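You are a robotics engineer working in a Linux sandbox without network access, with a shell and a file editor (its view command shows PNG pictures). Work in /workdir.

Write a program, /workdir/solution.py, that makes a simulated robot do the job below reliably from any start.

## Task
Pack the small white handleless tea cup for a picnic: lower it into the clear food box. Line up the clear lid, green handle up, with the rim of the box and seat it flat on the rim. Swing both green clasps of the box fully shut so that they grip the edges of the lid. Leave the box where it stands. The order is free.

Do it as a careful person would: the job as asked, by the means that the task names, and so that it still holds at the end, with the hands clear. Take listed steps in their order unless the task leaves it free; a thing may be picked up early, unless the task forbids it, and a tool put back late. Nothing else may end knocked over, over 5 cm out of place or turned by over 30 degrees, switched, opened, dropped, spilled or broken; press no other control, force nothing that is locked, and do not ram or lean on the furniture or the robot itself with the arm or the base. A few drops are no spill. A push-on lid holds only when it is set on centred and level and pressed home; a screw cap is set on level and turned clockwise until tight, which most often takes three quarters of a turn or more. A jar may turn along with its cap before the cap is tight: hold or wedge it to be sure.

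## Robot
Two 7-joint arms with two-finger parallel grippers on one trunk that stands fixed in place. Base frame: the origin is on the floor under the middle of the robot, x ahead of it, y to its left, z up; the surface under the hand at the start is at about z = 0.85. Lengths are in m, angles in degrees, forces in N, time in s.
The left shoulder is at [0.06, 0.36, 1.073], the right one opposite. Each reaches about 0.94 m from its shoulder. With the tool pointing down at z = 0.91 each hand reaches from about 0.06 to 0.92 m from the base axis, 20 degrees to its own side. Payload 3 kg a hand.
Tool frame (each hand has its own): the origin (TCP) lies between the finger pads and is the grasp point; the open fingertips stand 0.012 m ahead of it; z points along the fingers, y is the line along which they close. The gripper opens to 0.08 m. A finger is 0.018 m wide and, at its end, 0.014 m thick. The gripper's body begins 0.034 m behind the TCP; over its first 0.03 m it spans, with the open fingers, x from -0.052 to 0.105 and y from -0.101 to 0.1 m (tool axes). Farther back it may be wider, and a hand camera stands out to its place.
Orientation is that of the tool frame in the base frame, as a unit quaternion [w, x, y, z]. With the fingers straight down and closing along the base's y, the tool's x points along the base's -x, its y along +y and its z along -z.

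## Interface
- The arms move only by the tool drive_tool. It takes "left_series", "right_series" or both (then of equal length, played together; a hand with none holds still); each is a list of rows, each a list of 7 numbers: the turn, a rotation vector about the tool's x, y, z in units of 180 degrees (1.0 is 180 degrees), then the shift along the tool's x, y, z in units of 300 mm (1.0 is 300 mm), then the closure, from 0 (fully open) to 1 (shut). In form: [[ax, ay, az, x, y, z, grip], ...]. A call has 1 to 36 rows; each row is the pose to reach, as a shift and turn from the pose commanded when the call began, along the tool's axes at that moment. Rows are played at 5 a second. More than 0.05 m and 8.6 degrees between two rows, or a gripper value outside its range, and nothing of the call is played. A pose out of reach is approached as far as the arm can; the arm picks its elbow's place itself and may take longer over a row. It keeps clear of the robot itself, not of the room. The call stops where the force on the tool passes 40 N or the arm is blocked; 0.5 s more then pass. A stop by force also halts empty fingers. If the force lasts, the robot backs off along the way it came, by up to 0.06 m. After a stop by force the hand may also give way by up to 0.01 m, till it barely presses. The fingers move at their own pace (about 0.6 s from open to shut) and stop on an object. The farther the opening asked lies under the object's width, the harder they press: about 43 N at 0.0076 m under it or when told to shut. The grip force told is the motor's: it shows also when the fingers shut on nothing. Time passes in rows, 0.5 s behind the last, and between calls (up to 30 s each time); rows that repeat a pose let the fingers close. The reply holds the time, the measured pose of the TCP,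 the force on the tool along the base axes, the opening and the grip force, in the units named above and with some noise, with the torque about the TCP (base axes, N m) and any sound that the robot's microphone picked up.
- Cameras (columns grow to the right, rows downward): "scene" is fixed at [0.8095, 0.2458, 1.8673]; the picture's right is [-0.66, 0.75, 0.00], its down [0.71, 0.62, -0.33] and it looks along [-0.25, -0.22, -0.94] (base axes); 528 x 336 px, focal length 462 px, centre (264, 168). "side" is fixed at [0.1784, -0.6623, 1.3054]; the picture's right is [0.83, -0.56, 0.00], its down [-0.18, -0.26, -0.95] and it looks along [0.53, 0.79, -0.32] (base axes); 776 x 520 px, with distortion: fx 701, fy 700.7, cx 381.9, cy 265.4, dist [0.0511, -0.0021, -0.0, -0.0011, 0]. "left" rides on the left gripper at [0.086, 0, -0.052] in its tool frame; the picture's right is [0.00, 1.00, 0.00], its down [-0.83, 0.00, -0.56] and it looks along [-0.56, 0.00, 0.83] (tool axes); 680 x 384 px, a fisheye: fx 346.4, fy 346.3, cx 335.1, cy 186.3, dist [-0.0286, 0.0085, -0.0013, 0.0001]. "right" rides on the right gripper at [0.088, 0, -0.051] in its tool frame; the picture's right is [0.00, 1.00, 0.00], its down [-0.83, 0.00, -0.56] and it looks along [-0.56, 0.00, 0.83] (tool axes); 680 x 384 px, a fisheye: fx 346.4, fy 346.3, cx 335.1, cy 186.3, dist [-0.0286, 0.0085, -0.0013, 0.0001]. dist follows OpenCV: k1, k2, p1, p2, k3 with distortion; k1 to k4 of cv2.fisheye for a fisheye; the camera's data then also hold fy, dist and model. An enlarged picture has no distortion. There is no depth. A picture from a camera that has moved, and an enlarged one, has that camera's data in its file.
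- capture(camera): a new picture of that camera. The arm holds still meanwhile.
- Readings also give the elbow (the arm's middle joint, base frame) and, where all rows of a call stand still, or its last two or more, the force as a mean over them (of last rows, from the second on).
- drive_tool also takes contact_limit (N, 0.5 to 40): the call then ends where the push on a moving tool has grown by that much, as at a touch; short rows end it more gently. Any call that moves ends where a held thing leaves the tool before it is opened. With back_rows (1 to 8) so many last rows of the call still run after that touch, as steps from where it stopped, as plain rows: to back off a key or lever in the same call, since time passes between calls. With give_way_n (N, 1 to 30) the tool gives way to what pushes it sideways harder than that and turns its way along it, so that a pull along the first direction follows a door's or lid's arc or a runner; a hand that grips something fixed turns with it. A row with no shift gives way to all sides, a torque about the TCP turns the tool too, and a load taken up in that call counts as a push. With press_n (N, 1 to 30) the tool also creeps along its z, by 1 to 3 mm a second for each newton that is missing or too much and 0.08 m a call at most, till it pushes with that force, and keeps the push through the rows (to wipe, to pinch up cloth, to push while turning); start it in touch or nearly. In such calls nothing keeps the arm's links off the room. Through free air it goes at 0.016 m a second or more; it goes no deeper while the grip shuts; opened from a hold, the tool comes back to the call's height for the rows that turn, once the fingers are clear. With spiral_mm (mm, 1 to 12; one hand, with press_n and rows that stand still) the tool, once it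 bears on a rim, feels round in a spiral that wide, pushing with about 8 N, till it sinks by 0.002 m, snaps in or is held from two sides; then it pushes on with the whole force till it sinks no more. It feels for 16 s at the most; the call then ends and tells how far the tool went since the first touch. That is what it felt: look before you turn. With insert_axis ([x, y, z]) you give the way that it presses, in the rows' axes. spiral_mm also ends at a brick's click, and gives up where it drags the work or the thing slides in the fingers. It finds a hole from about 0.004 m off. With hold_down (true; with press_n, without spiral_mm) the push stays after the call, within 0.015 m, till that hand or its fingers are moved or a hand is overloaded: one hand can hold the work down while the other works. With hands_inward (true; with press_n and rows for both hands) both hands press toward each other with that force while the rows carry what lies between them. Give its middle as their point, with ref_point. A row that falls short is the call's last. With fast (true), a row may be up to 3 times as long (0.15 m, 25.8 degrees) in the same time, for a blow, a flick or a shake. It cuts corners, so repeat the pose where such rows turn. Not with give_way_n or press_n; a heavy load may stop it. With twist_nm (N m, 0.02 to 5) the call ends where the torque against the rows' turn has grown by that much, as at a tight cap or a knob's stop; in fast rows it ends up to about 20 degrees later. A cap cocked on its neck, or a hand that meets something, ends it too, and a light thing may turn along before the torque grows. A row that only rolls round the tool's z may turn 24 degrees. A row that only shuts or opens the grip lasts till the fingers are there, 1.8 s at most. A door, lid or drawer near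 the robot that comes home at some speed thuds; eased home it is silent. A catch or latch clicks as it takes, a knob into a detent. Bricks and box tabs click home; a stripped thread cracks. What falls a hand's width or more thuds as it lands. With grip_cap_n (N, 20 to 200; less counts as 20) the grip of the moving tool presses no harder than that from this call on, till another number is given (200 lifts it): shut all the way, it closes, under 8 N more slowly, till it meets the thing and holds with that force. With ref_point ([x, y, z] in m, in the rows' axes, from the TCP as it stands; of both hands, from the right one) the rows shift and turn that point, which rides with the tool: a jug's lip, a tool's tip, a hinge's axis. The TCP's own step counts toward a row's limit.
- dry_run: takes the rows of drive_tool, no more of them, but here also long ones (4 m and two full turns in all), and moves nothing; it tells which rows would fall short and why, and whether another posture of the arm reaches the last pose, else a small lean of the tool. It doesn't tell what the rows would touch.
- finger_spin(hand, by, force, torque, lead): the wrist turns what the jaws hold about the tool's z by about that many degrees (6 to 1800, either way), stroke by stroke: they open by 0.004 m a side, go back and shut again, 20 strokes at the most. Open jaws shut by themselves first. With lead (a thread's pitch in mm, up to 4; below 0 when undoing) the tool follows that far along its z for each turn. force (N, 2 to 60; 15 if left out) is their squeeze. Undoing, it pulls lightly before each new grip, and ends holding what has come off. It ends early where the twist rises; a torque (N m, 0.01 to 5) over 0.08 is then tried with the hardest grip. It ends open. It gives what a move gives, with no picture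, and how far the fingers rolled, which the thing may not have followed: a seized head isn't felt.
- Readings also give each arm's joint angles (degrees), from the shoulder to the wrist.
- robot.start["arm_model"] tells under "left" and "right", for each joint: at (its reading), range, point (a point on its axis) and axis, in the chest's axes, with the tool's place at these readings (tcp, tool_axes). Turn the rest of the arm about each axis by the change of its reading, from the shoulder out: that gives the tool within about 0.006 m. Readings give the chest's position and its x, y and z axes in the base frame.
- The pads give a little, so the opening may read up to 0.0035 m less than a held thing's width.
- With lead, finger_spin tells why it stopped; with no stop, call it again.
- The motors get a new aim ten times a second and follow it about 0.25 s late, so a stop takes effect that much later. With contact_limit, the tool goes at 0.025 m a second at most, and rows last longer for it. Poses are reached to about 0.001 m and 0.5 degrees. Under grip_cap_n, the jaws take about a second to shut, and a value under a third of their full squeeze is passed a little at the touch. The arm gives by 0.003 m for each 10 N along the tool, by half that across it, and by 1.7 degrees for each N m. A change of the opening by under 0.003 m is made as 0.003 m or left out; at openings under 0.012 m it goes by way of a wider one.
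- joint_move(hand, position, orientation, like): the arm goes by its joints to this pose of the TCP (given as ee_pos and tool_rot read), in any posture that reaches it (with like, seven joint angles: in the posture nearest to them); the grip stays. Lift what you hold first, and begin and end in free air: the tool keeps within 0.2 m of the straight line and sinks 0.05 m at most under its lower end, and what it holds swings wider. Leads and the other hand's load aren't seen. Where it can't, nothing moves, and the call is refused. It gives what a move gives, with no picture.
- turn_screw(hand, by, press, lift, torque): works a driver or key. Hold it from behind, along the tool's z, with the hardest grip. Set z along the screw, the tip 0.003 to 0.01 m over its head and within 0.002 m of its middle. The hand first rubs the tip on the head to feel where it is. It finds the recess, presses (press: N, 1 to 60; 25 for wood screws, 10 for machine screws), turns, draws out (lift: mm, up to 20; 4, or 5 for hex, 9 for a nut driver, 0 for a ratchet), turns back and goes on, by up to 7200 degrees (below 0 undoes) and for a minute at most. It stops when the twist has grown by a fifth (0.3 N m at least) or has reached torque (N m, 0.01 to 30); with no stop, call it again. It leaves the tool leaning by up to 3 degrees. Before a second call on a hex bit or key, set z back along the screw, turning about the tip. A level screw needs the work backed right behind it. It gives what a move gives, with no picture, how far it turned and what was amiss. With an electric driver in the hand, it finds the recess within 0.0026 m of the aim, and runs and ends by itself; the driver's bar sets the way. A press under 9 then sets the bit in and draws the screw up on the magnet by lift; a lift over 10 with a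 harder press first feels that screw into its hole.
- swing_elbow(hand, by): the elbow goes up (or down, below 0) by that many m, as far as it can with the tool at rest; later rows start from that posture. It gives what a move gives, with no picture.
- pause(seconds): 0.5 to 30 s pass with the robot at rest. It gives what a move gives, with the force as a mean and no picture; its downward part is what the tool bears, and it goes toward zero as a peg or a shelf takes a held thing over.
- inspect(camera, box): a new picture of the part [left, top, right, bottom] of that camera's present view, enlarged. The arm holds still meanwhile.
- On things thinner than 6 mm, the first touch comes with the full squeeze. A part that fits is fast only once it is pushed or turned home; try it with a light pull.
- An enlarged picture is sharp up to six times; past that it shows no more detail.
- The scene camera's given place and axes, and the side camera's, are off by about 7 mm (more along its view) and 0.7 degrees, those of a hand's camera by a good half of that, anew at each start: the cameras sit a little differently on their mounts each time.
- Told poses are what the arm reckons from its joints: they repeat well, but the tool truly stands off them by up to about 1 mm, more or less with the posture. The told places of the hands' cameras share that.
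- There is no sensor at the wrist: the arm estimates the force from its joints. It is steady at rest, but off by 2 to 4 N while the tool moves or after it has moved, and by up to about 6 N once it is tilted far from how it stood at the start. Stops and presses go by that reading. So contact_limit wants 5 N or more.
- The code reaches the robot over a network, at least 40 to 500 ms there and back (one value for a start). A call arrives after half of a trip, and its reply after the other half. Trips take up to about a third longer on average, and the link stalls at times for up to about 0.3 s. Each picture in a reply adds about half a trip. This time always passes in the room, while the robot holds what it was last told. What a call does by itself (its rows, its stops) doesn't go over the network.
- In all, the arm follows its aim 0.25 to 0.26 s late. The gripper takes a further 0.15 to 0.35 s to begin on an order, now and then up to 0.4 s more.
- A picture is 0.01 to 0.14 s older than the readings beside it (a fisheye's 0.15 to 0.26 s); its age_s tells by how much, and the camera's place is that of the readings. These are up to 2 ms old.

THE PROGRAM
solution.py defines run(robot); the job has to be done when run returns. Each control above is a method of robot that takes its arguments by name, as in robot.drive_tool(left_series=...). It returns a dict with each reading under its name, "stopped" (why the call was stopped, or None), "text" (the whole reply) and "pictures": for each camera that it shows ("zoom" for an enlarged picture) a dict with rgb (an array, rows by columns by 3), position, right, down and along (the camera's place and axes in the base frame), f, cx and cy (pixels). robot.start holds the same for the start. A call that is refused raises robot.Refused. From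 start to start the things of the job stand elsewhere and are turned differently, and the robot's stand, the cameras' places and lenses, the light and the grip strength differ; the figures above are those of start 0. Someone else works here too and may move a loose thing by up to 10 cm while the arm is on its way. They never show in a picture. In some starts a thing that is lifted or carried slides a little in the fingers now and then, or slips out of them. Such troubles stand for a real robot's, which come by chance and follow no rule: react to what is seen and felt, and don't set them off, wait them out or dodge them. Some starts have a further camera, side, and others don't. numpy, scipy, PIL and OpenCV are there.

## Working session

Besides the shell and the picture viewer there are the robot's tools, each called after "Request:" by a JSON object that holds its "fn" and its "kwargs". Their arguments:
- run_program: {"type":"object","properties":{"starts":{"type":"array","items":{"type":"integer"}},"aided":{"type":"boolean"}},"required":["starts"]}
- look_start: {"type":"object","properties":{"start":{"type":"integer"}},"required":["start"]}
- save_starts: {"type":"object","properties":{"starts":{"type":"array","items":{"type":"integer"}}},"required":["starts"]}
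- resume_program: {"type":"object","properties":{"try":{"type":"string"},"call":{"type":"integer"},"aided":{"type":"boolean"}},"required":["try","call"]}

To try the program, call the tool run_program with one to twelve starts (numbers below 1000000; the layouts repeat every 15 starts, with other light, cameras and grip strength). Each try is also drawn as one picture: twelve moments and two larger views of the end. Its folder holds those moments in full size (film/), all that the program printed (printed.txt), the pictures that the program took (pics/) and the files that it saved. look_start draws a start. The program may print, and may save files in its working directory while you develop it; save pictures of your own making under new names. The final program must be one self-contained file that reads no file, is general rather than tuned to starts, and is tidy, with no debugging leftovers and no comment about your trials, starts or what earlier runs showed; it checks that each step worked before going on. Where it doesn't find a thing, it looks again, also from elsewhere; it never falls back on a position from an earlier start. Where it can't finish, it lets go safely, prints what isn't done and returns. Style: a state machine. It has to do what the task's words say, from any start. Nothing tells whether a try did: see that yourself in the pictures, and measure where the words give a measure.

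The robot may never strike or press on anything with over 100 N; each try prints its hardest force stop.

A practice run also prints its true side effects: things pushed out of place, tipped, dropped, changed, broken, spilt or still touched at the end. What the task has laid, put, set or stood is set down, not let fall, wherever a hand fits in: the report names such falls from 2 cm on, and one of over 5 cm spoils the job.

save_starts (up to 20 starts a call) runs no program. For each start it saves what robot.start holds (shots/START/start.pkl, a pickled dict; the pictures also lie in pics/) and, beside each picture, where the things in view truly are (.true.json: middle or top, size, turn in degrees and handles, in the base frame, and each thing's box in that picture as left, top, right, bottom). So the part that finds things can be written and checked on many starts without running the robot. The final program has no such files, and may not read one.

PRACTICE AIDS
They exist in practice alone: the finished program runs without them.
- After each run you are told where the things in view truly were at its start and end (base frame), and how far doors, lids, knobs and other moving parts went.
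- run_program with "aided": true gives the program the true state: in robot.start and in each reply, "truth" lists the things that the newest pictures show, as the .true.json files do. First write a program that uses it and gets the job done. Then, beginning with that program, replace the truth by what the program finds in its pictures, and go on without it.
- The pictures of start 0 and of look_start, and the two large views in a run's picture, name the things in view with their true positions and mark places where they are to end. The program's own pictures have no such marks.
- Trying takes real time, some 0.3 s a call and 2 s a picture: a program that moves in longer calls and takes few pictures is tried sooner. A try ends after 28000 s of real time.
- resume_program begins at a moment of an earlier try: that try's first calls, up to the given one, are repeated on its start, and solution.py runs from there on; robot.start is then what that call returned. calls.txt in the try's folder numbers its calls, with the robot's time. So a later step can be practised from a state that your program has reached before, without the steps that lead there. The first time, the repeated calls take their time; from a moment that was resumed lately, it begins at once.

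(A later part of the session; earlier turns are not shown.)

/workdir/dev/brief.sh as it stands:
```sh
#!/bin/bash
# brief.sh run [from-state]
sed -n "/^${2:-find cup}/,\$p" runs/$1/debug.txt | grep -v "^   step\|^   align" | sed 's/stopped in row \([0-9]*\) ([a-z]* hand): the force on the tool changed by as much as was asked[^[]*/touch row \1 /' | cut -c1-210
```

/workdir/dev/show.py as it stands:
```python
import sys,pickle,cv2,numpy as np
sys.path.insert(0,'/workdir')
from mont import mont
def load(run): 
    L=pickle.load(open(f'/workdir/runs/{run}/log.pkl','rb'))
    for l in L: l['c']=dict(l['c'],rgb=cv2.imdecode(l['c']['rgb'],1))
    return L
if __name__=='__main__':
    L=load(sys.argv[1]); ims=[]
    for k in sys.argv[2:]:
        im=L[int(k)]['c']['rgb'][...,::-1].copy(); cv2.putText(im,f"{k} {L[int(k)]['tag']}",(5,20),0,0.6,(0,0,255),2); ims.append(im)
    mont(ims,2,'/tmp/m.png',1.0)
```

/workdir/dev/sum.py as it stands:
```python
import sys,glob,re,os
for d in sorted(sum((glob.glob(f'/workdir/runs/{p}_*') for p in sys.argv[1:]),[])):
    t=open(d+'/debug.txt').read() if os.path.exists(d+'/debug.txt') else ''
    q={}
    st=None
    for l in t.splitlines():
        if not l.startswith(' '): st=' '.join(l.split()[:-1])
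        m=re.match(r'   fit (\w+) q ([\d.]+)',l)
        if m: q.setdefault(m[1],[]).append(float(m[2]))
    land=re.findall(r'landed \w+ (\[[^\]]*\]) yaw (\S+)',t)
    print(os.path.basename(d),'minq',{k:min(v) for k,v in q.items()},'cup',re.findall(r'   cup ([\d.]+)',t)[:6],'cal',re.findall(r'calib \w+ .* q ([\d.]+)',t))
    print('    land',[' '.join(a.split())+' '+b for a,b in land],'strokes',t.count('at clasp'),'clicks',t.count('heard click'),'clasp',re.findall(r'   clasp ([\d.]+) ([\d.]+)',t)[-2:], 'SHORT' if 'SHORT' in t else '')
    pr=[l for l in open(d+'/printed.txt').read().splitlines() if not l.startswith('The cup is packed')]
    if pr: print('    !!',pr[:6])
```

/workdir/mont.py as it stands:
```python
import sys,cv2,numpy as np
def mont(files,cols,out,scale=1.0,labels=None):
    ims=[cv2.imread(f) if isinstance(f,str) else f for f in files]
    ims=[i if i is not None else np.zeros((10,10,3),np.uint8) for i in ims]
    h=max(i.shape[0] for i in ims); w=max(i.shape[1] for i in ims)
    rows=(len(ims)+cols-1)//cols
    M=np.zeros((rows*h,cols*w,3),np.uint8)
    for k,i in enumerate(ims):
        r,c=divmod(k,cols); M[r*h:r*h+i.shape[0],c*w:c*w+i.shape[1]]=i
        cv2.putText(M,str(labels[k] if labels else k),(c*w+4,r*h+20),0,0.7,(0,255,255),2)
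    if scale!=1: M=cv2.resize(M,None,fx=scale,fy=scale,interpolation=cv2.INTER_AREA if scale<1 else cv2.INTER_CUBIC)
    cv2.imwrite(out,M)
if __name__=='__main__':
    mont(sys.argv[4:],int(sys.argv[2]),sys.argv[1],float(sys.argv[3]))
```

Request:
{"fn": "run_program", "kwargs": {"starts": [39,40,41,42,43,44,45,46,47,48,49,50], "aided": true}}

```text
start 39: the program ran to its end; ended at 207 s after 130 calls; force stops 0; side effects: none; picture: runs/028_start39/film.png
truly, at the start (base frame, m): small tea cup middle [0.57, 0.176, 0.885], turned 121.0 degrees; clear food box middle [0.694, 0.009, 0.891], turned -3.0 degrees; clear box lid middle [0.677, -0.22, 0.869], turned 74.0 degrees; clear box top [0.694, 0.009, 0.933], turned -3.0 degrees; green box clasp middle [0.7, 0.111, 0.913], turned to 100.0 degrees (shut 0.0, open 150.0); green box clasp middle [0.688, -0.094, 0.913], turned to 100.0 degrees (shut 0.0, open 150.0); mug middle [0.86, 0.18, 0.897], turned 110.0 degrees
truly, at the end (base frame, m): small tea cup middle [0.694, 0.01, 0.889], turned 118.0 degrees; clear food box middle [0.694, 0.009, 0.891], turned -3.0 degrees; clear box lid middle [0.694, 0.009, 0.947], turned -3.0 degrees; clear box top [0.694, 0.009, 0.933], turned -3.0 degrees; green box clasp middle [0.699, 0.095, 0.932], turned to -0.0 degrees (shut 0.0, open 150.0); green box clasp middle [0.689, -0.077, 0.932], turned to 0.1 degrees (shut 0.0, open 150.0)
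truly, parts that move: green box clasp turns from 0 (shut) to 150 (open) degrees: 100 at the start, -0 to 100 on the way, -0 at the end; green box clasp turns from 0 (shut) to 150 (open) degrees: 100 at the start, 54.1 to 100 on the way, 54.1 at the end; top drawer unit drawer slides from 0 (shut) to 663 (open) mm: 0 at the start, 0 to 0 on the way, 0 at the end; second drawer unit drawer slides from 0 (shut) to 663 (open) mm: 0 at the start, 0 to 0 on the way, 0 at the end; green box clasp turns from 0 (shut) to 150 (open) degrees: 57.3 at the start, -0 to 57.3 on the way, -0 at the end; green box clasp turns from 0 (shut) to 150 (open) degrees: 100.1 at the start, 100.1 to 100.1 on the way, 100.1 at the end; green box clasp turns from 0 (shut) to 150 (open) degrees: 10.2 at the start, 0.1 to 10.2 on the way, 0.1 at the end
The cup is packed, the lid is seated and both clasps are shut.

start 40: the program ran to its end; ended at 241 s after 137 calls; force stops 0; side effects: none; picture: runs/028_start40/film.png
truly, at the start (base frame, m): small tea cup middle [0.51, 0.259, 0.885], turned 66.0 degrees; clear food box middle [0.561, -0.029, 0.891], turned -179.0 degrees; clear box lid middle [0.635, -0.249, 0.869], turned -52.0 degrees; clear box top [0.561, -0.029, 0.933], turned -179.0 degrees; green box clasp middle [0.564, -0.132, 0.913], turned to 100.0 degrees (shut 0.0, open 150.0); green box clasp middle [0.558, 0.074, 0.913], turned to 100.0 degrees (shut 0.0, open 150.0); mug middle [0.81, 0.18, 0.897], turned 110.0 degrees
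truly, at the end (base frame, m): small tea cup middle [0.561, -0.028, 0.889], turned 65.0 degrees; clear food box middle [0.561, -0.029, 0.891], turned -179.0 degrees; clear box lid middle [0.562, -0.029, 0.947], turned 1.0 degrees; clear box top [0.561, -0.029, 0.933], turned -179.0 degrees; green box clasp middle [0.563, -0.115, 0.932], turned to 0.0 degrees (shut 0.0, open 150.0); green box clasp middle [0.559, 0.057, 0.932], turned to 0.1 degrees (shut 0.0, open 150.0)
truly, parts that move: green box clasp turns from 0 (shut) to 150 (open) degrees: 100 at the start, 0 to 100 on the way, 0 at the end; green box clasp turns from 0 (shut) to 150 (open) degrees: 100 at the start, 0.1 to 100.1 on the way, 0.1 at the end; top drawer unit drawer slides from 0 (shut) to 663 (open) mm: 0 at the start, 0 to 0 on the way, 0 at the end; second drawer unit drawer slides from 0 (shut) to 663 (open) mm: 0 at the start, 0 to 0 on the way, 0 at the end; green box clasp turns from 0 (shut) to 150 (open) degrees: 55.2 at the start, 55.2 to 55.2 on the way, 55.2 at the end; green box clasp turns from 0 (shut) to 150 (open) degrees: 100.1 at the start, 100.1 to 100.1 on the way, 100.1 at the end; green box clasp turns from 0 (shut) to 150 (open) degrees: 13.5 at the start, 0.1 to 13.5 on the way, 0.1 at the end; green box clasp turns from 0 (shut) to 150 (open) degrees: 100.1 at the start, 100.1 to 100.1 on the way, 100.1 at the end
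pick cup: the cup is not where it was
The cup is packed, the lid is seated and both clasps are shut.

start 41: the program ran to its end; ended at 219 s after 136 calls; force stops 0; side effects: none; picture: runs/028_start41/film.png
truly, at the start (base frame, m): small tea cup middle [0.759, 0.262, 0.885], turned 114.0 degrees; clear food box middle [0.663, 0.109, 0.891], turned 130.0 degrees; clear box lid middle [0.751, -0.249, 0.869], turned 37.0 degrees; clear box top [0.663, 0.109, 0.933], turned 130.0 degrees; green box clasp middle [0.585, 0.043, 0.913], turned to 100.0 degrees (shut 0.0, open 150.0); green box clasp middle [0.741, 0.175, 0.913], turned to 100.0 degrees (shut 0.0, open 150.0)
truly, at the end (base frame, m): small tea cup middle [0.664, 0.109, 0.889], turned -159.0 degrees; clear food box middle [0.664, 0.109, 0.891], turned 131.0 degrees; clear box lid middle [0.664, 0.108, 0.947], turned -49.0 degrees; clear box top [0.664, 0.109, 0.933], turned 131.0 degrees; green box clasp middle [0.598, 0.053, 0.932], turned to 0.1 degrees (shut 0.0, open 150.0); green box clasp middle [0.729, 0.165, 0.932], turned to -0.0 degrees (shut 0.0, open 150.0)
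truly, parts that move: green box clasp turns from 0 (shut) to 150 (open) degrees: 100 at the start, 100 to 100 on the way, 100 at the end; green box clasp turns from 0 (shut) to 150 (open) degrees: 100 at the start, -0 to 100.1 on the way, -0 at the end; kettle switch turns from 0 (shut) to 14 (open) degrees: 0 at the start, 0 to 0 on the way, 0 at the end; top drawer unit drawer slides from 0 (shut) to 663 (open) mm: 0 at the start, 0 to 0 on the way, 0 at the end; second drawer unit drawer slides from 0 (shut) to 663 (open) mm: 0 at the start, 0 to 0 on the way, 0 at the end; green box clasp turns from 0 (shut) to 150 (open) degrees: 100 at the start, 100 to 100 on the way, 100 at the end; green box clasp turns from 0 (shut) to 150 (open) degrees: 100.1 at the start, 0.1 to 100.1 on the way, 0.1 at the end; green box clasp turns from 0 (shut) to 150 (open) degrees: 100.1 at the start, 100.1 to 100.1 on the way, 100.1 at the end
The cup is packed, the lid is seated and both clasps are shut.

start 42: the program ran to its end; ended at 244 s after 129 calls; force stops 0; side effects: none; picture: runs/028_start42/film.png
truly, at the start (base frame, m): small tea cup middle [0.742, 0.242, 0.885], turned 96.0 degrees; clear food box middle [0.65, -0.01, 0.891], turned 114.0 degrees; clear box lid middle [0.683, -0.209, 0.869], turned 180.0 degrees; clear box top [0.65, -0.01, 0.933], turned 114.0 degrees; green box clasp middle [0.556, -0.051, 0.913], turned to 100.0 degrees (shut 0.0, open 150.0); green box clasp middle [0.744, 0.031, 0.913], turned to 100.0 degrees (shut 0.0, open 150.0)
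truly, at the end (base frame, m): small tea cup middle [0.65, -0.011, 0.889], turned -2.0 degrees; clear food box middle [0.649, -0.011, 0.891], turned 114.0 degrees; clear box lid middle [0.649, -0.011, 0.947], turned 114.0 degrees; clear box top [0.649, -0.011, 0.933], turned 114.0 degrees; green box clasp middle [0.57, -0.045, 0.932], turned to 0.1 degrees (shut 0.0, open 150.0); green box clasp middle [0.728, 0.024, 0.932], turned to -0.0 degrees (shut 0.0, open 150.0)
truly, parts that move: green box clasp turns from 0 (shut) to 150 (open) degrees: 100 at the start, 100 to 100.1 on the way, 100.1 at the end; green box clasp turns from 0 (shut) to 150 (open) degrees: 100 at the start, 100 to 100.1 on the way, 100.1 at the end; top drawer unit drawer slides from 0 (shut) to 663 (open) mm: 0 at the start, 0 to 0 on the way, 0 at the end; kettle switch turns from 0 (shut) to 14 (open) degrees: 0 at the start, 0 to 0 on the way, 0 at the end; second drawer unit drawer slides from 0 (shut) to 663 (open) mm: 0 at the start, 0 to 0 on the way, 0 at the end; green box clasp turns from 0 (shut) to 150 (open) degrees: 100.1 at the start, 100.1 to 100.1 on the way, 100.1 at the end; green box clasp turns from 0 (shut) to 150 (open) degrees: 60.2 at the start, 7.2 to 60.2 on the way, 7.2 at the end; green box clasp turns from 0 (shut) to 150 (open) degrees: 100.1 at the start, 100.1 to 100.1 on the way, 100.1 at the end
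The cup is packed, the lid is seated and both clasps are shut.

start 43: the program ran to its end; ended at 768 s after 363 calls; force stops 0; side effects: none; picture: runs/028_start43/film.png
truly, at the start (base frame, m): small tea cup middle [0.601, 0.332, 0.885], turned -130.0 degrees; clear food box middle [0.611, 0.042, 0.891], turned 116.0 degrees; clear box lid middle [0.629, -0.252, 0.869], turned -136.0 degrees; clear box top [0.611, 0.042, 0.933], turned 116.0 degrees; green box clasp middle [0.519, -0.003, 0.913], turned to 100.0 degrees (shut 0.0, open 150.0); green box clasp middle [0.703, 0.087, 0.913], turned to 100.0 degrees (shut 0.0, open 150.0); mug middle [0.86, 0.18, 0.897], turned 110.0 degrees; plastic board middle [0.87, 0.43, 0.855], turned -88.0 degrees
truly, at the end (base frame, m): small tea cup middle [0.63, 0.412, 0.88], turned 165.0 degrees; clear food box middle [0.611, 0.042, 0.891], turned 116.0 degrees; clear box lid middle [0.629, -0.252, 0.869], turned -136.0 degrees; clear box top [0.611, 0.042, 0.933], turned 116.0 degrees; green box clasp middle [0.519, -0.003, 0.913], turned to 100.0 degrees (shut 0.0, open 150.0); green box clasp middle [0.703, 0.087, 0.913], turned to 100.0 degrees (shut 0.0, open 150.0)
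truly, parts that move: green box clasp turns from 0 (shut) to 150 (open) degrees: 100 at the start, 100 to 100 on the way, 100 at the end; green box clasp turns from 0 (shut) to 150 (open) degrees: 100 at the start, 100 to 100 on the way, 100 at the end; top drawer unit drawer slides from 0 (shut) to 663 (open) mm: 0 at the start, 0 to 0 on the way, 0 at the end; right pot cupboard door turns from 0 (shut) to 108 (open) degrees: 0 at the start, 0 to 0 on the way, 0 at the end
pick cup: what was held has slipped out of the fingers
find cup: the cup is not to be seen
find cup: the cup is not to be seen
find cup: the cup is not to be seen
find cup: the cup is not to be seen
find cup: the cup is not to be seen
find cup: the cup is not to be seen
find cup: the cup is not to be seen
find cup: the cup is not to be seen
Giving up at 'find cup'. Not done: cup, lid and clasps.

start 44: the program ran to its end; ended at 205 s after 138 calls; force stops 0; side effects: none; picture: runs/028_start44/film.png
truly, at the start (base frame, m): small tea cup middle [0.702, 0.219, 0.885], turned -101.0 degrees; clear food box middle [0.663, 0.003, 0.891], turned -70.0 degrees; clear box lid middle [0.619, -0.24, 0.869], turned -94.0 degrees; clear box top [0.663, 0.003, 0.933], turned -70.0 degrees; green box clasp middle [0.76, 0.037, 0.913], turned to 100.0 degrees (shut 0.0, open 150.0); green box clasp middle [0.566, -0.032, 0.913], turned to 100.0 degrees (shut 0.0, open 150.0)
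truly, at the end (base frame, m): small tea cup middle [0.662, 0.003, 0.889], turned 163.0 degrees; clear food box middle [0.66, 0.002, 0.891], turned -70.0 degrees; clear box lid middle [0.66, 0.002, 0.947], turned -70.0 degrees; clear box top [0.66, 0.002, 0.933], turned -70.0 degrees; green box clasp middle [0.742, 0.032, 0.932], turned to 0.0 degrees (shut 0.0, open 150.0); green box clasp middle [0.579, -0.027, 0.932], turned to 0.1 degrees (shut 0.0, open 150.0)
truly, parts that move: green box clasp turns from 0 (shut) to 150 (open) degrees: 100 at the start, 100 to 100 on the way, 100 at the end; green box clasp turns from 0 (shut) to 150 (open) degrees: 100 at the start, 100 to 100 on the way, 100 at the end; top drawer unit drawer slides from 0 (shut) to 663 (open) mm: 0 at the start, 0 to 0 on the way, 0 at the end; second drawer unit drawer slides from 0 (shut) to 663 (open) mm: 0 at the start, 0 to 0 on the way, 0 at the end; green box clasp turns from 0 (shut) to 150 (open) degrees: 100 at the start, 100 to 100 on the way, 100 at the end; green box clasp turns from 0 (shut) to 150 (open) degrees: 100.1 at the start, 100.1 to 100.1 on the way, 100.1 at the end; green box clasp turns from 0 (shut) to 150 (open) degrees: 100.1 at the start, 100.1 to 100.1 on the way, 100.1 at the end; green box clasp turns from 0 (shut) to 150 (open) degrees: 71.8 at the start, 71.8 to 71.8 on the way, 71.8 at the end
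pick cup: the cup is not where it was
The cup is packed, the lid is seated and both clasps are shut.

start 45: the program ran to its end; ended at 202 s after 133 calls; force stops 0; side effects: none; picture: runs/028_start45/film.png
truly, at the start (base frame, m): small tea cup middle [0.676, 0.275, 0.885], turned 34.0 degrees; clear food box middle [0.642, 0.108, 0.891], turned 165.0 degrees; clear box lid middle [0.685, -0.167, 0.869], turned -177.0 degrees; clear box top [0.642, 0.108, 0.933], turned 165.0 degrees; green box clasp middle [0.615, 0.009, 0.913], turned to 100.0 degrees (shut 0.0, open 150.0); green box clasp middle [0.669, 0.207, 0.913], turned to 100.0 degrees (shut 0.0, open 150.0)
truly, at the end (base frame, m): small tea cup middle [0.643, 0.109, 0.889], turned -27.0 degrees; clear food box middle [0.643, 0.108, 0.891], turned 165.0 degrees; clear box lid middle [0.642, 0.108, 0.947], turned 165.0 degrees; clear box top [0.643, 0.108, 0.933], turned 165.0 degrees; green box clasp middle [0.62, 0.025, 0.932], turned to 0.1 degrees (shut 0.0, open 150.0); green box clasp middle [0.665, 0.191, 0.932], turned to -0.0 degrees (shut 0.0, open 150.0)
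truly, parts that move: green box clasp turns from 0 (shut) to 150 (open) degrees: 100 at the start, 100 to 100 on the way, 100 at the end; green box clasp turns from 0 (shut) to 150 (open) degrees: 100 at the start, -0 to 100 on the way, -0 at the end; top drawer unit drawer slides from 0 (shut) to 663 (open) mm: 0 at the start, 0 to 0 on the way, 0 at the end; kettle switch turns from 0 (shut) to 14 (open) degrees: 0 at the start, 0 to 0 on the way, 0 at the end; green box clasp turns from 0 (shut) to 150 (open) degrees: 100 at the start, 0.1 to 100 on the way, 0.1 at the end; second drawer unit drawer slides from 0 (shut) to 663 (open) mm: 0 at the start, 0 to 0 on the way, 0 at the end; green box clasp turns from 0 (shut) to 150 (open) degrees: 100.1 at the start, 100.1 to 100.1 on the way, 100.1 at the end; green box clasp turns from 0 (shut) to 150 (open) degrees: 56.3 at the start, 6.9 to 56.3 on the way, 6.9 at the end
The cup is packed, the lid is seated and both clasps are shut.

start 46: the program ran to its end; ended at 267 s after 176 calls; force stops 0; side effects: none; picture: runs/028_start46/film.png
truly, at the start (base frame, m): small tea cup middle [0.574, 0.367, 0.885], turned -90.0 degrees; clear food box middle [0.561, 0.079, 0.891], turned 179.0 degrees; clear box lid middle [0.572, -0.207, 0.869], turned -11.0 degrees; clear box top [0.561, 0.079, 0.933], turned 179.0 degrees; green box clasp middle [0.559, -0.024, 0.913], turned to 100.0 degrees (shut 0.0, open 150.0); green box clasp middle [0.563, 0.182, 0.913], turned to 100.0 degrees (shut 0.0, open 150.0)
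truly, at the end (base frame, m): small tea cup middle [0.56, 0.079, 0.889], turned -92.0 degrees; clear food box middle [0.561, 0.077, 0.891], turned 178.0 degrees; clear box lid middle [0.561, 0.077, 0.947], turned -2.0 degrees; clear box top [0.561, 0.077, 0.933], turned 178.0 degrees; green box clasp middle [0.558, -0.009, 0.932], turned to 0.1 degrees (shut 0.0, open 150.0); green box clasp middle [0.563, 0.164, 0.932], turned to 0.0 degrees (shut 0.0, open 150.0)
truly, parts that move: green box clasp turns from 0 (shut) to 150 (open) degrees: 100 at the start, 100 to 100.1 on the way, 100.1 at the end; green box clasp turns from 0 (shut) to 150 (open) degrees: 100 at the start, 100 to 100.1 on the way, 100.1 at the end; top drawer unit drawer slides from 0 (shut) to 663 (open) mm: 0 at the start, 0 to 0 on the way, 0 at the end; right pot cupboard door turns from 0 (shut) to 108 (open) degrees: 0 at the start, 0 to 0 on the way, 0 at the end; second drawer unit drawer slides from 0 (shut) to 663 (open) mm: 0 at the start, 0 to 0 on the way, 0 at the end; green box clasp turns from 0 (shut) to 150 (open) degrees: 100.1 at the start, 100.1 to 100.1 on the way, 100.1 at the end; green box clasp turns from 0 (shut) to 150 (open) degrees: 100.1 at the start, 100.1 to 100.1 on the way, 100.1 at the end; green box clasp turns from 0 (shut) to 150 (open) degrees: 100.1 at the start, 100.1 to 100.2 on the way, 100.2 at the end
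The cup is packed, the lid is seated and both clasps are shut.

start 47: the program ran to its end; ended at 200 s after 130 calls; force stops 0; side effects: none; picture: runs/028_start47/film.png
truly, at the start (base frame, m): small tea cup middle [0.58, 0.189, 0.885], turned 139.0 degrees; clear food box middle [0.603, 0.021, 0.891], turned -163.0 degrees; clear box lid middle [0.669, -0.186, 0.869], turned -171.0 degrees; clear box top [0.603, 0.021, 0.933], turned -163.0 degrees; green box clasp middle [0.633, -0.077, 0.913], turned to 100.0 degrees (shut 0.0, open 150.0); green box clasp middle [0.573, 0.119, 0.913], turned to 100.0 degrees (shut 0.0, open 150.0); plastic board middle [0.87, 0.38, 0.855], turned -88.0 degrees
truly, at the end (base frame, m): small tea cup middle [0.604, 0.02, 0.889], turned 95.0 degrees; clear food box middle [0.603, 0.02, 0.891], turned -163.0 degrees; clear box lid middle [0.603, 0.02, 0.947], turned -163.0 degrees; clear box top [0.603, 0.02, 0.933], turned -163.0 degrees; green box clasp middle [0.628, -0.063, 0.932], turned to -0.0 degrees (shut 0.0, open 150.0); green box clasp middle [0.579, 0.102, 0.932], turned to 0.1 degrees (shut 0.0, open 150.0)
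truly, parts that move: green box clasp turns from 0 (shut) to 150 (open) degrees: 100 at the start, 100 to 100 on the way, 100 at the end; green box clasp turns from 0 (shut) to 150 (open) degrees: 100 at the start, 100 to 100 on the way, 100 at the end; top drawer unit drawer slides from 0 (shut) to 663 (open) mm: 0 at the start, 0 to 0 on the way, 0 at the end; second drawer unit drawer slides from 0 (shut) to 663 (open) mm: 0 at the start, 0 to 0 on the way, 0 at the end; green box clasp turns from 0 (shut) to 150 (open) degrees: 100 at the start, 100 to 100 on the way, 100 at the end; green box clasp turns from 0 (shut) to 150 (open) degrees: 56.1 at the start, -0 to 56.1 on the way, -0 at the end; green box clasp turns from 0 (shut) to 150 (open) degrees: 100.1 at the start, 100.1 to 100.1 on the way, 100.1 at the end; green box clasp turns from 0 (shut) to 150 (open) degrees: 100.1 at the start, 100.1 to 100.1 on the way, 100.1 at the end
The cup is packed, the lid is seated and both clasps are shut.

start 48: the program ran to its end; ended at 222 s after 134 calls; force stops 0; side effects: none; picture: runs/028_start48/film.png
truly, at the start (base frame, m): small tea cup middle [0.591, 0.328, 0.885], turned 176.0 degrees; clear food box middle [0.621, 0.183, 0.891], turned 161.0 degrees; clear box lid middle [0.616, -0.102, 0.869], turned -106.0 degrees; clear box top [0.621, 0.183, 0.933], turned 161.0 degrees; green box clasp middle [0.587, 0.086, 0.913], turned to 100.0 degrees (shut 0.0, open 150.0); green box clasp middle [0.655, 0.28, 0.913], turned to 100.0 degrees (shut 0.0, open 150.0)
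truly, at the end (base frame, m): small tea cup middle [0.619, 0.184, 0.889], turned -173.0 degrees; clear food box middle [0.621, 0.183, 0.891], turned 161.0 degrees; clear box lid middle [0.621, 0.183, 0.947], turned 161.0 degrees; clear box top [0.621, 0.183, 0.933], turned 161.0 degrees; green box clasp middle [0.593, 0.101, 0.932], turned to 0.1 degrees (shut 0.0, open 150.0); green box clasp middle [0.65, 0.264, 0.932], turned to 0.0 degrees (shut 0.0, open 150.0)
truly, parts that move: green box clasp turns from 0 (shut) to 150 (open) degrees: 100 at the start, 0.1 to 100.1 on the way, 0.1 at the end; green box clasp turns from 0 (shut) to 150 (open) degrees: 100 at the start, 0 to 100.1 on the way, 0 at the end; top drawer unit drawer slides from 0 (shut) to 663 (open) mm: 0 at the start, 0 to 0 on the way, 0 at the end; second drawer unit drawer slides from 0 (shut) to 663 (open) mm: 0 at the start, 0 to 0 on the way, 0 at the end; green box clasp turns from 0 (shut) to 150 (open) degrees: 100.1 at the start, 100.1 to 100.1 on the way, 100.1 at the end; green box clasp turns from 0 (shut) to 150 (open) degrees: 53.9 at the start, 0.1 to 53.9 on the way, 0.1 at the end; green box clasp turns from 0 (shut) to 150 (open) degrees: 0 at the start, 0 to 0 on the way, 0 at the end
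The cup is packed, the lid is seated and both clasps are shut.

start 49: the program ran to its end; ended at 238 s after 149 calls; force stops 0; side effects: none; picture: runs/028_start49/film.png
truly, at the start (base frame, m): small tea cup middle [0.635, 0.311, 0.885], turned 112.0 degrees; clear food box middle [0.632, 0.18, 0.891], turned 87.0 degrees; clear box lid middle [0.563, -0.075, 0.869], turned 140.0 degrees; clear box top [0.632, 0.18, 0.933], turned 87.0 degrees; green box clasp middle [0.529, 0.185, 0.913], turned to 100.0 degrees (shut 0.0, open 150.0); green box clasp middle [0.735, 0.175, 0.913], turned to 100.0 degrees (shut 0.0, open 150.0)
truly, at the end (base frame, m): small tea cup middle [0.631, 0.181, 0.889], turned 18.0 degrees; clear food box middle [0.63, 0.18, 0.891], turned 88.0 degrees; clear box lid middle [0.631, 0.18, 0.947], turned -92.0 degrees; clear box top [0.63, 0.18, 0.933], turned 88.0 degrees; green box clasp middle [0.544, 0.183, 0.932], turned to 0.1 degrees (shut 0.0, open 150.0); green box clasp middle [0.717, 0.177, 0.932], turned to 0.0 degrees (shut 0.0, open 150.0)
truly, parts that move: green box clasp turns from 0 (shut) to 150 (open) degrees: 100 at the start, 100 to 100 on the way, 100 at the end; green box clasp turns from 0 (shut) to 150 (open) degrees: 100 at the start, 100 to 100.1 on the way, 100.1 at the end; top drawer unit drawer slides from 0 (shut) to 663 (open) mm: 0 at the start, 0 to 0 on the way, 0 at the end; kettle switch turns from 0 (shut) to 14 (open) degrees: 0 at the start, 0 to 0 on the way, 0 at the end; kettle lid turns from 0 (shut) to 82 (open) degrees: -0 at the start, -0 to -0 on the way, -0 at the end; second drawer unit drawer slides from 0 (shut) to 663 (open) mm: 0 at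 the start, 0 to 0 on the way, 0 at the end; green box clasp turns from 0 (shut) to 150 (open) degrees: 100.1 at the start, 100.1 to 100.1 on the way, 100.1 at the end; green box clasp turns from 0 (shut) to 150 (open) degrees: 100.1 at the start, 100.1 to 100.1 on the way, 100.1 at the end
pick cup: the cup is not where it was
The cup is packed, the lid is seated and both clasps are shut.

start 50: the program ran to its end; ended at 216 s after 131 calls; force stops 0; side effects: none; picture: runs/028_start50/film.png
truly, at the start (base frame, m): small tea cup middle [0.73, 0.152, 0.885], turned -30.0 degrees; clear food box middle [0.616, -0.002, 0.891], turned 179.0 degrees; clear box lid middle [0.59, -0.241, 0.869], turned 38.0 degrees; clear box top [0.616, -0.002, 0.933], turned 179.0 degrees; green box clasp middle [0.614, -0.105, 0.913], turned to 100.0 degrees (shut 0.0, open 150.0); green box clasp middle [0.618, 0.101, 0.913], turned to 100.0 degrees (shut 0.0, open 150.0); mug middle [0.86, 0.13, 0.897], turned 110.0 degrees
truly, at the end (base frame, m): small tea cup middle [0.614, -0.005, 0.889], turned 118.0 degrees; clear food box middle [0.616, -0.004, 0.891], turned 179.0 degrees; clear box lid middle [0.616, -0.004, 0.947], turned -1.0 degrees; clear box top [0.616, -0.004, 0.933], turned 179.0 degrees; green box clasp middle [0.614, -0.091, 0.932], turned to -0.0 degrees (shut 0.0, open 150.0); green box clasp middle [0.618, 0.082, 0.932], turned to -0.0 degrees (shut 0.0, open 150.0)
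truly, parts that move: green box clasp turns from 0 (shut) to 150 (open) degrees: 100 at the start, 100 to 100 on the way, 100 at the end; green box clasp turns from 0 (shut) to 150 (open) degrees: 100 at the start, 100 to 100.1 on the way, 100.1 at the end; top drawer unit drawer slides from 0 (shut) to 663 (open) mm: 0 at the start, 0 to 0 on the way, 0 at the end; second drawer unit drawer slides from 0 (shut) to 663 (open) mm: 0 at the start, 0 to 0 on the way, 0 at the end; green box clasp turns from 0 (shut) to 150 (open) degrees: 100 at the start, 100 to 100.1 on the way, 100.1 at the end; green box clasp turns from 0 (shut) to 150 (open) degrees: 100.1 at the start, 100.1 to 100.1 on the way, 100.1 at the end; green box clasp turns from 0 (shut) to 150 (open) degrees: 56.1 at the start, 6.1 to 56.1 on the way, 6.1 at the end; green box clasp turns from 0 (shut) to 150 (open) degrees: 100.1 at the start, 100.1 to 100.1 on the way, 100.1 at the end
The cup is packed, the lid is seated and both clasps are shut.
```

```bash
cd /workdir && python3 dev/sum.py 028 | grep -v "^$" | cut -c1-220; dev/brief.sh 028_start43 "find cup" | head -30; sed -n 30,50p runs/028_start43/calls.txt; python3 dev/show.py 028_start43 10 11 13 15 17 19
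```

```text
028_start39 minq {'box': 0.4, 'lid': 0.43, 'covered': 0.57} cup ['1.49', '1.20', '1.27'] cal ['0.67', '0.59']
    land ['[ 0.4 0.3 -0.1] 0.24'] strokes 2 clicks 2 clasp [('6.0', '0.93'), ('4.0', '0.94')] 
028_start40 minq {'box': 0.51, 'lid': 0.6, 'covered': 0.64} cup ['1.49', '0.15', '1.28', '1.32', '1.10'] cal ['0.79', '0.60']
    land ['[-0.3 -0.5 -0.1] 0.07'] strokes 2 clicks 2 clasp [('2.0', '0.94'), ('6.0', '0.95')] 
    !! ['pick cup: the cup is not where it was']
028_start41 minq {'box': 0.52, 'lid': 0.6, 'covered': 0.57} cup ['1.14', '1.15', '1.19'] cal ['0.80', '0.67']
    land ['[-0.2 -0.4 0.4] 0.43'] strokes 2 clicks 2 clasp [('8.0', '0.93'), ('2.0', '0.93')] 
028_start42 minq {'box': 0.41, 'lid': 0.56, 'covered': 0.58} cup ['1.35', '1.34', '1.11'] cal ['0.78', '0.67']
    land ['[ 0.9 0.5 -0. ] 0.17'] strokes 2 clicks 2 clasp [('6.0', '0.94'), ('2.0', '0.94')] 
028_start43 minq {'box': 0.63} cup ['1.30', '1.21', '0.51', '0.61', '0.48', '0.50'] cal ['0.78', '0.62']
    land [] strokes 0 clicks 0 clasp [] 
    !! ['pick cup: what was held has slipped out of the fingers', 'find cup: the cup is not to be seen', 'find cup: the cup is not to be seen', 'find cup: the cup is not to be seen', 'find cup: the cup is not to be seen'
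028_start44 minq {'box': 0.47, 'lid': 0.58, 'covered': 0.59} cup ['1.50', '0.15', '1.28', '1.43', '1.22'] cal ['0.68', '0.60']
    land ['[-0.5 -0.2 0.1] -0.19'] strokes 2 clicks 2 clasp [('4.0', '0.93'), ('2.0', '0.91')] 
    !! ['pick cup: the cup is not where it was']
028_start45 minq {'box': 0.52, 'lid': 0.63, 'covered': 0.57} cup ['1.41', '1.47', '1.18'] cal ['0.77', '0.70']
    land ['[0.3 0.7 0.2] 0.06'] strokes 2 clicks 2 clasp [('6.0', '0.93'), ('2.0', '0.93')] 
028_start46 minq {'box': 0.51, 'lid': 0.37, 'covered': 0.67} cup ['1.36', '1.11', '1.15'] cal ['0.75', '0.61']
    land ['[0.1 0.1 1.7] -0.09', '[-0.5 0.7 1.6] 0.10', '[ 1. -0.2 1.6] -0.08'] strokes 2 clicks 2 clasp [('4.0', '0.94'), ('2.0', '0.93')] 
028_start47 minq {'box': 0.46, 'lid': 0.52, 'covered': 0.42} cup ['1.18', '0.68', '1.29'] cal ['0.78', '0.70']
    land ['[-0.3 -0.1 -0.3] -0.15'] strokes 2 clicks 2 clasp [('4.0', '0.93'), ('4.0', '0.94')] 
028_start48 minq {'box': 0.46, 'lid': 0.41, 'covered': 0.56} cup ['1.19', '1.18', '1.07'] cal ['0.74', '0.75']
    land ['[-0.1 0.3 -0.4] 0.26'] strokes 2 clicks 2 clasp [('6.0', '0.94'), ('2.0', '0.93')] 
028_start49 minq {'box': 0.49, 'lid': 0.61, 'covered': 0.61} cup ['1.26', '0.05', '0.96', '0.82', '1.17'] cal ['0.76', '0.58']
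    land ['[-0.6 0.3 2.9] -0.25', '[-0.2 -0.3 0.5] 0.08'] strokes 2 clicks 2 clasp [('4.0', '0.94'), ('4.0', '0.94')] 
    !! ['pick cup: the cup is not where it was']
028_start50 minq {'box': 0.52, 'lid': 0.58, 'covered': 0.63} cup ['1.29', '1.24', '1.20'] cal ['0.79', '0.70']
    land ['[0.5 0.4 0.2] 0.26'] strokes 2 clicks 2 clasp [('6.0', '0.93'), ('4.0', '0.93')] 
find cup 45.3
  look#9 left t 50.6  cup [0.601, 0.332, 0.885] -130.0 0; box [0.611, 0.042, 0.891] 116.0 0; lid [0.629, -0.252, 0.869] -136.0 0; c 100.0; c 100.0;
   cup 1.30 [605.  330.  848.1]
pick cup 50.6
   chose left cost 0.00 strain 0.00 spare 0.149 twist [18, 18, 10] yaw -30 lean 0 []
  look#10 left t 58.7  cup [0.601, 0.332, 0.885] -130.0 0; box [0.611, 0.042, 0.891] 116.0 0; lid [0.629, -0.252, 0.869] -136.0 0; c 100.0; c 100.0;
   cup 1.21 [600.  330.  848.1]
   width 0.06
   stop stopped in row 6 (left hand): the held thing left the tool; the commanded pose is now the measured one [ 600.7  331.9 1012. ] [-1.0, 0.5, -0.4]
find cup 71.4
  look#11 left t 75.5  cup [0.63, 0.412, 0.88] 165.0 88; box [0.611, 0.042, 0.891] 116.0 0; lid [0.629, -0.252, 0.869] -136.0 0; c 100.0; c 100.0;
   cup 0.51 [635.  405.  848.1]
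  look#12 right t 83.2  cup [0.63, 0.412, 0.88] 165.0 88; box [0.611, 0.042, 0.891] 116.0 0; lid [0.629, -0.252, 0.869] -136.0 0; c 100.0; c 100.0;
   cup 0.61 [ 800.  -500.   848.1]
  look#13 left t 91.7  cup [0.63, 0.412, 0.88] 165.0 88; box [0.611, 0.042, 0.891] 116.0 0; lid [0.629, -0.252, 0.869] -136.0 0; c 100.0; c 100.0;
   cup 0.48 [575.  -25.  848.1]
  look#14 right t 101.6  cup [0.63, 0.412, 0.88] 165.0 88; box [0.611, 0.042, 0.891] 116.0 0; lid [0.629, -0.252, 0.869] -136.0 0; c 100.0; c 100.0;
   cup 0.50 [550.   65.  848.1]
  look#15 left t 110.0  cup [0.63, 0.412, 0.88] 165.0 88; box [0.611, 0.042, 0.891] 116.0 0; lid [0.629, -0.252, 0.869] -136.0 0; c 100.0; c 100.0;
   cup 0.43 [800.  295.  848.1]
  look#16 right t 116.8  cup [0.63, 0.412, 0.88] 165.0 88; box [0.611, 0.042, 0.891] 116.0 0; lid [0.629, -0.252, 0.869] -136.0 0; c 100.0; c 100.0;
   cup 0.46 [ 645.  -290.   848.1]
  look#17 left t 124.1  cup [0.63, 0.412, 0.88] 165.0 88; box [0.611, 0.042, 0.891] 116.0 0; lid [0.629, -0.252, 0.869] -136.0 0; c 100.0; c 100.0;
   cup 0.51 [630.  410.  848.1]
  look#18 right t 132.6  cup [0.63, 0.412, 0.88] 165.0 88; box [0.611, 0.042, 0.891] 116.0 0; lid [0.629, -0.252, 0.869] -136.0 0; c 100.0; c 100.0;
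   cup 0.58 [550.   65.  848.1]
  look#19 left t 142.6  cup [0.63, 0.412, 0.88] 165.0 88; box [0.611, 0.042, 0.891] 116.0 0; lid [0.629, -0.252, 0.869] -136.0 0; c 100.0; c 100.0;
   cup 0.52 [670.   20.  848.1]
  look#20 right t 152.9  cup [0.63, 0.412, 0.88] 165.0 88; box [0.611, 0.042, 0.891] 116.0 0; lid [0.629, -0.252, 0.869] -136.0 0; c 100.0; c 100.0;
   cup 0.43 [ 625.  -225.   848.1]
30 49.3 s drive_tool
31 50.6 s pause
32 50.9 s capture
33 53.3 s dry_run
34 55.9 s drive_tool
35 57.4 s drive_tool
36 58.7 s pause
37 59.0 s capture
38 60.3 s drive_tool
39 62.9 s drive_tool
40 64.7 s drive_tool
41 67.0 s drive_tool
42 69.8 s pause
43 71.4 s drive_tool
44 74.2 s drive_tool
45 75.5 s pause
46 75.8 s capture
47 79.5 s drive_tool
48 81.9 s drive_tool
49 83.2 s pause
50 83.5 s capture
```

View /tmp/m.png

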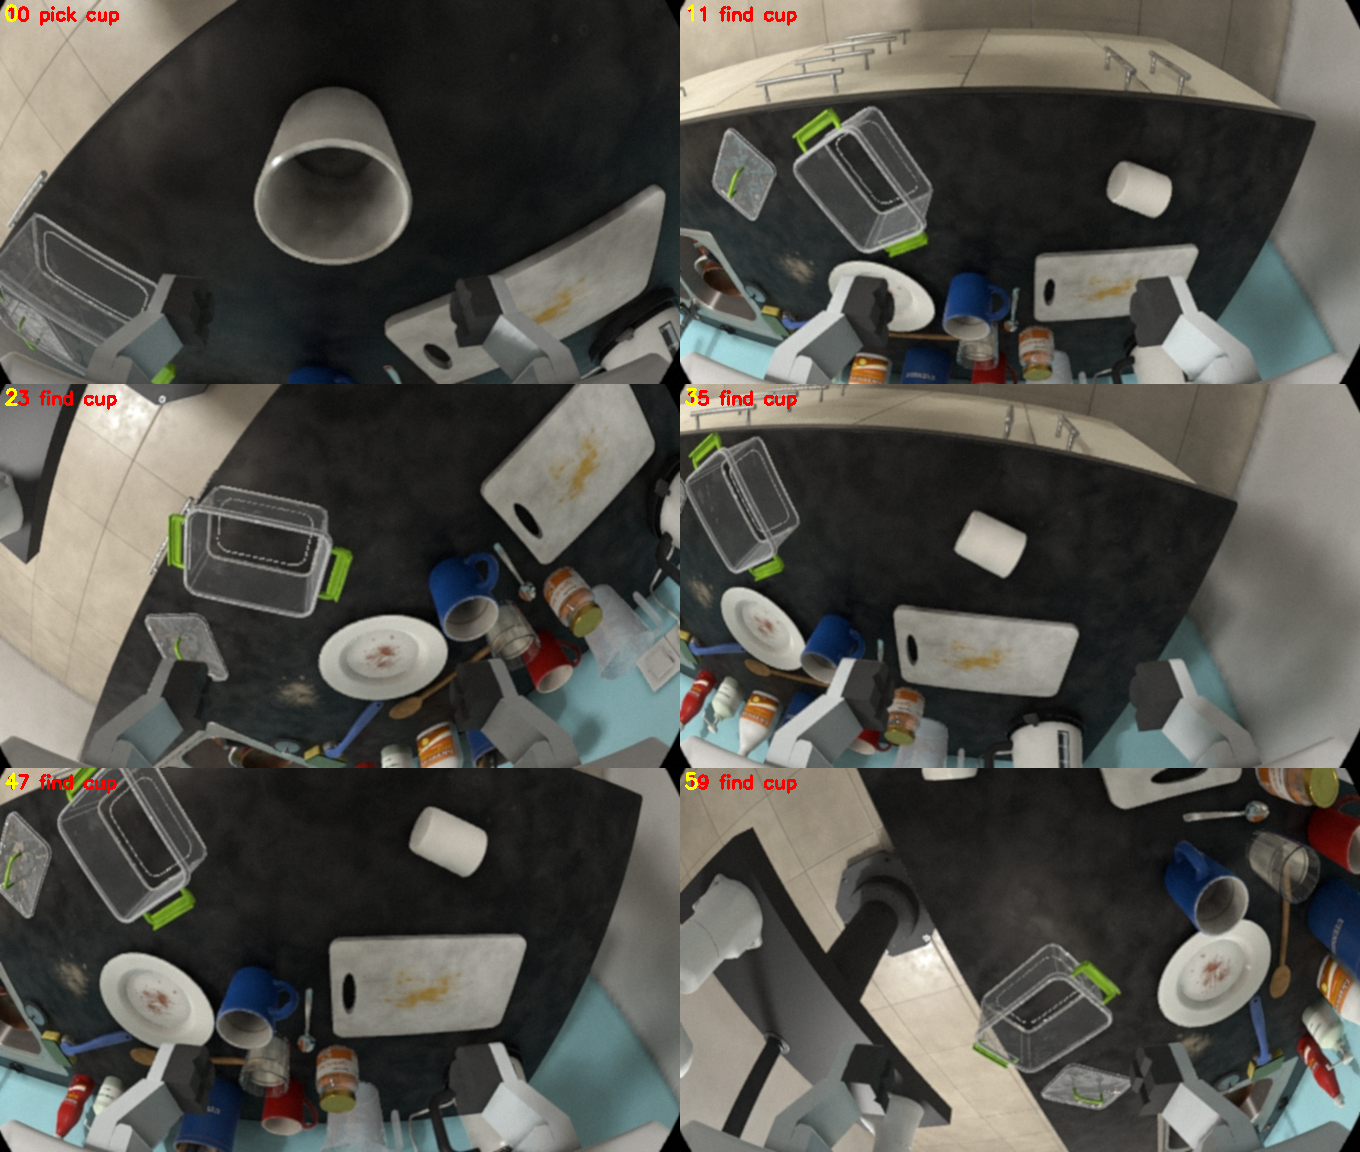

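```bash
cd /workdir && dev/brief.sh 028_start46 "pick lid" | head -34 | cut -c1-170; cat > dev/t_land.py <<'EOF'
import sys,glob,re,os,numpy as np
rows=[]
for d in sorted(sum((glob.glob(f'/workdir/runs/{p}_*') for p in sys.argv[1:]),[])):
    st=None; grip=box=None; cal={}; hand=None
    for l in open(d+'/debug.txt'):
        if not l.startswith(' '): st=' '.join(l.split()[:-1])
        m=re.match(r'  look#\d+ (\w+)',l)
        if m: hand=m[1]
        m=re.match(r'   calib (\w+) \[.*\] \[.*\] \[([^\]]*)\]',l)
        if m: cal[m[1]]=float(m[2].split()[2])
        m=re.match(r'   fit (\w+) q \S+ green \S+ \[([^\]]*)\]',l)
        if m:
            z=float(m[2].split()[2])
            if m[1]=='lid' and st=='pick lid': grip=z
            if m[1]=='box': box=z
        m=re.match(r'   landed \w+ \[([^\]]*)\] yaw',l)
        if m:
            v=float(m[1].split()[2]); rows.append((v,v+box-grip,v+box-cal[hand],v+box-850)); print(os.path.basename(d),np.round(rows[-1],1)) if abs(v)>0.9 else 0
r=np.array(rows); ok=r[r[:,0]<2.2]; print(len(ok),ok.mean(0).round(2),ok.std(0).round(2),ok.min(0),ok.max(0)); a=(ok[:,0]+ok[:,1])/2; print(a.mean(),a.std(),a.min(),a.max())
EOF
python3 dev/t_land.py 023 024 026 027 028
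```

```text
pick lid 90.7
   chose right cost 0.00 strain 0.00 spare 0.128 twist [19, 19, 3] yaw 80 lean 0 []
  look#14 right t 97.7  cup [0.56, 0.08, 0.889] -92.0 0; box [0.561, 0.079, 0.891] 179.0 0; lid [0.572, -0.207, 0.869] -11.0 0; c 100.0; c 100.0;
   fit lid q 0.84 green 1.00 [ 571.5 -208.3  847.9] yaw 79.82 tilt 0.63 moved [ 0.2 -1.6 -0.3]
  look#15 right t 102.9  cup [0.56, 0.08, 0.889] -92.0 0; box [0.561, 0.079, 0.891] 179.0 0; lid [0.572, -0.207, 0.869] -11.0 0; c 100.0; c 100.0;
   fit lid q 0.55 green 0.79 [ 571.3 -208.8  848.3] yaw 79.83 tilt 0.60 moved [-0.1 -0.5  0.3]
   width 0.0054
  look#16 right t 106.1  cup [0.56, 0.08, 0.889] -92.0 0; box [0.561, 0.079, 0.891] 179.0 0; lid [0.573, -0.207, 0.869] -10.0 0; c 100.0; c 100.0;
   fit lid q 0.48 green 0.77 [ 572.1 -208.9  848.3] yaw 80.63 tilt 0.55 moved [ 0.8 -0.1  0.1]
seat lid 109.0
  look#17 right t 113.9  cup [0.56, 0.08, 0.889] -92.0 0; box [0.561, 0.079, 0.891] 179.0 0; lid [0.56, 0.055, 0.989] -3.0 0; c 100.0; c 100.0;
   fit lid q 0.42 green 0.61 [559.7  53.2 968.9] yaw 88.51 tilt 1.35 moved [ 0.3 -0.   0.7]
   fit box q 0.52 green 0.61 [559.6  76.6 849.4] yaw 89.48 tilt 0.45 moved [-1.3 -1.9 -0.4]
  look#18 right t 117.3  cup [0.56, 0.08, 0.889] -92.0 0; box [0.561, 0.079, 0.891] 179.0 0; lid [0.56, 0.079, 0.968] -2.0 1; c 100.0; c 100.0;
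   fit lid q 0.37 green 0.67 [560.5  76.4 947.2] yaw 89.39 tilt 0.39 moved [-0.   0.  -0.2]
   stop touch row 8 [559.   66.3 959.5] [0.5, -0.8, 2.2]
   landed True [0.1 0.1 1.7] yaw -0.09 [0.4, -0.9, 1.5]
  look#19 right t 137.3  cup [0.56, 0.08, 0.889] -92.0 0; box [0.561, 0.079, 0.891] 179.0 0; lid [0.56, 0.053, 0.988] -2.0 1; c 100.0; c 100.0;
   fit lid q 0.42 green 0.65 [560.3  51.4 967.1] yaw 89.51 tilt 0.94 moved [ 0.7  0.3 -0.2]
   fit box q 0.53 green 0.60 [559.6  76.8 849.1] yaw 89.47 tilt 0.46 moved [ 0.   0.1 -0.3]
  look#20 right t 140.8  cup [0.56, 0.08, 0.889] -92.0 0; box [0.561, 0.079, 0.891] 179.0 0; lid [0.559, 0.079, 0.968] -2.0 1; c 100.0; c 100.0;
   fit lid q 0.39 green 0.67 [559.4  76.5 947.1] yaw 89.41 tilt 0.34 moved [0.  0.1 0. ]
   stop touch row 8 [558.4  65.6 959.3] [-1.0, 0.7, 2.1]
   landed True [-0.5  0.7  1.6] yaw 0.10 [-1.0, 0.6, 1.7]
  look#21 right t 160.6  cup [0.56, 0.08, 0.889] -92.0 0; box [0.561, 0.079, 0.891] 179.0 0; lid [0.56, 0.053, 0.988] -1.0 2; c 100.1; c 100.1;
   fit lid q 0.48 green 0.64 [561.   51.1 967.2] yaw 89.75 tilt 1.74 moved [1.  0.2 0.1]
   fit box q 0.51 green 0.58 [559.4  76.5 849.4] yaw 89.51 tilt 0.47 moved [-0.2 -0.3  0.3]
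  look#22 right t 164.0  cup [0.56, 0.08, 0.889] -92.0 0; box [0.561, 0.079, 0.891] 179.0 0; lid [0.56, 0.079, 0.968] -2.0 1; c 100.1; c 100.1;
   fit lid q 0.39 green 0.56 [558.4  76.6 949.6] yaw 89.44 tilt 0.82 moved [-1.4 -0.7  2.6]
   stop touch row 10 [559.9  67.1 956.8] [-0.9, 0.4, 1.6]
   landed True [ 1.  -0.2  1.6] yaw -0.08 [-1.4, 0.0, 2.4]
check box 182.2
  look#23 right t 186.7  cup [0.56, 0.081, 0.889] -92.0 0; box [0.561, 0.079, 0.891] 179.0 0; lid [0.561, 0.08, 0.947] -2.0 0; c 100.1; c 100.1;
   fit covered q 0.67 green 1.00 [559.4  78.2 848.6] yaw 89.46 tilt 0.33 moved [ 0.   1.8 -0.8]
024_start22 [3.5 3.  2.8 3.7]
024_start22 [3.  2.8 2.6 3.5]
024_start22 [5.6 5.3 5.1 6. ]
026_start14 [3.3 3.1 2.8 1.7]
027_start31 [-1.2 -0.5 -0.9 -0.9]
027_start33 [-2.4 -0.3 -0.4 -0.6]
027_start34 [5.1 4.9 4.5 3.5]
028_start46 [1.7 2.8 2.2 1.1]
028_start46 [1.6 2.4 1.8 0.7]
028_start46 [1.6 2.7 2.1 1. ]
028_start49 [2.9 2.8 2.2 1.6]
52 [ 0.06  0.21 -0.28 -0.36] [0.64 0.67 0.65 0.64] [-2.4 -0.6 -0.9 -2.2] [1.7 2.8 2.2 1.1]
0.13173076923076965 0.6122176622544826 -1.350000000000034 2.250000000000034
```

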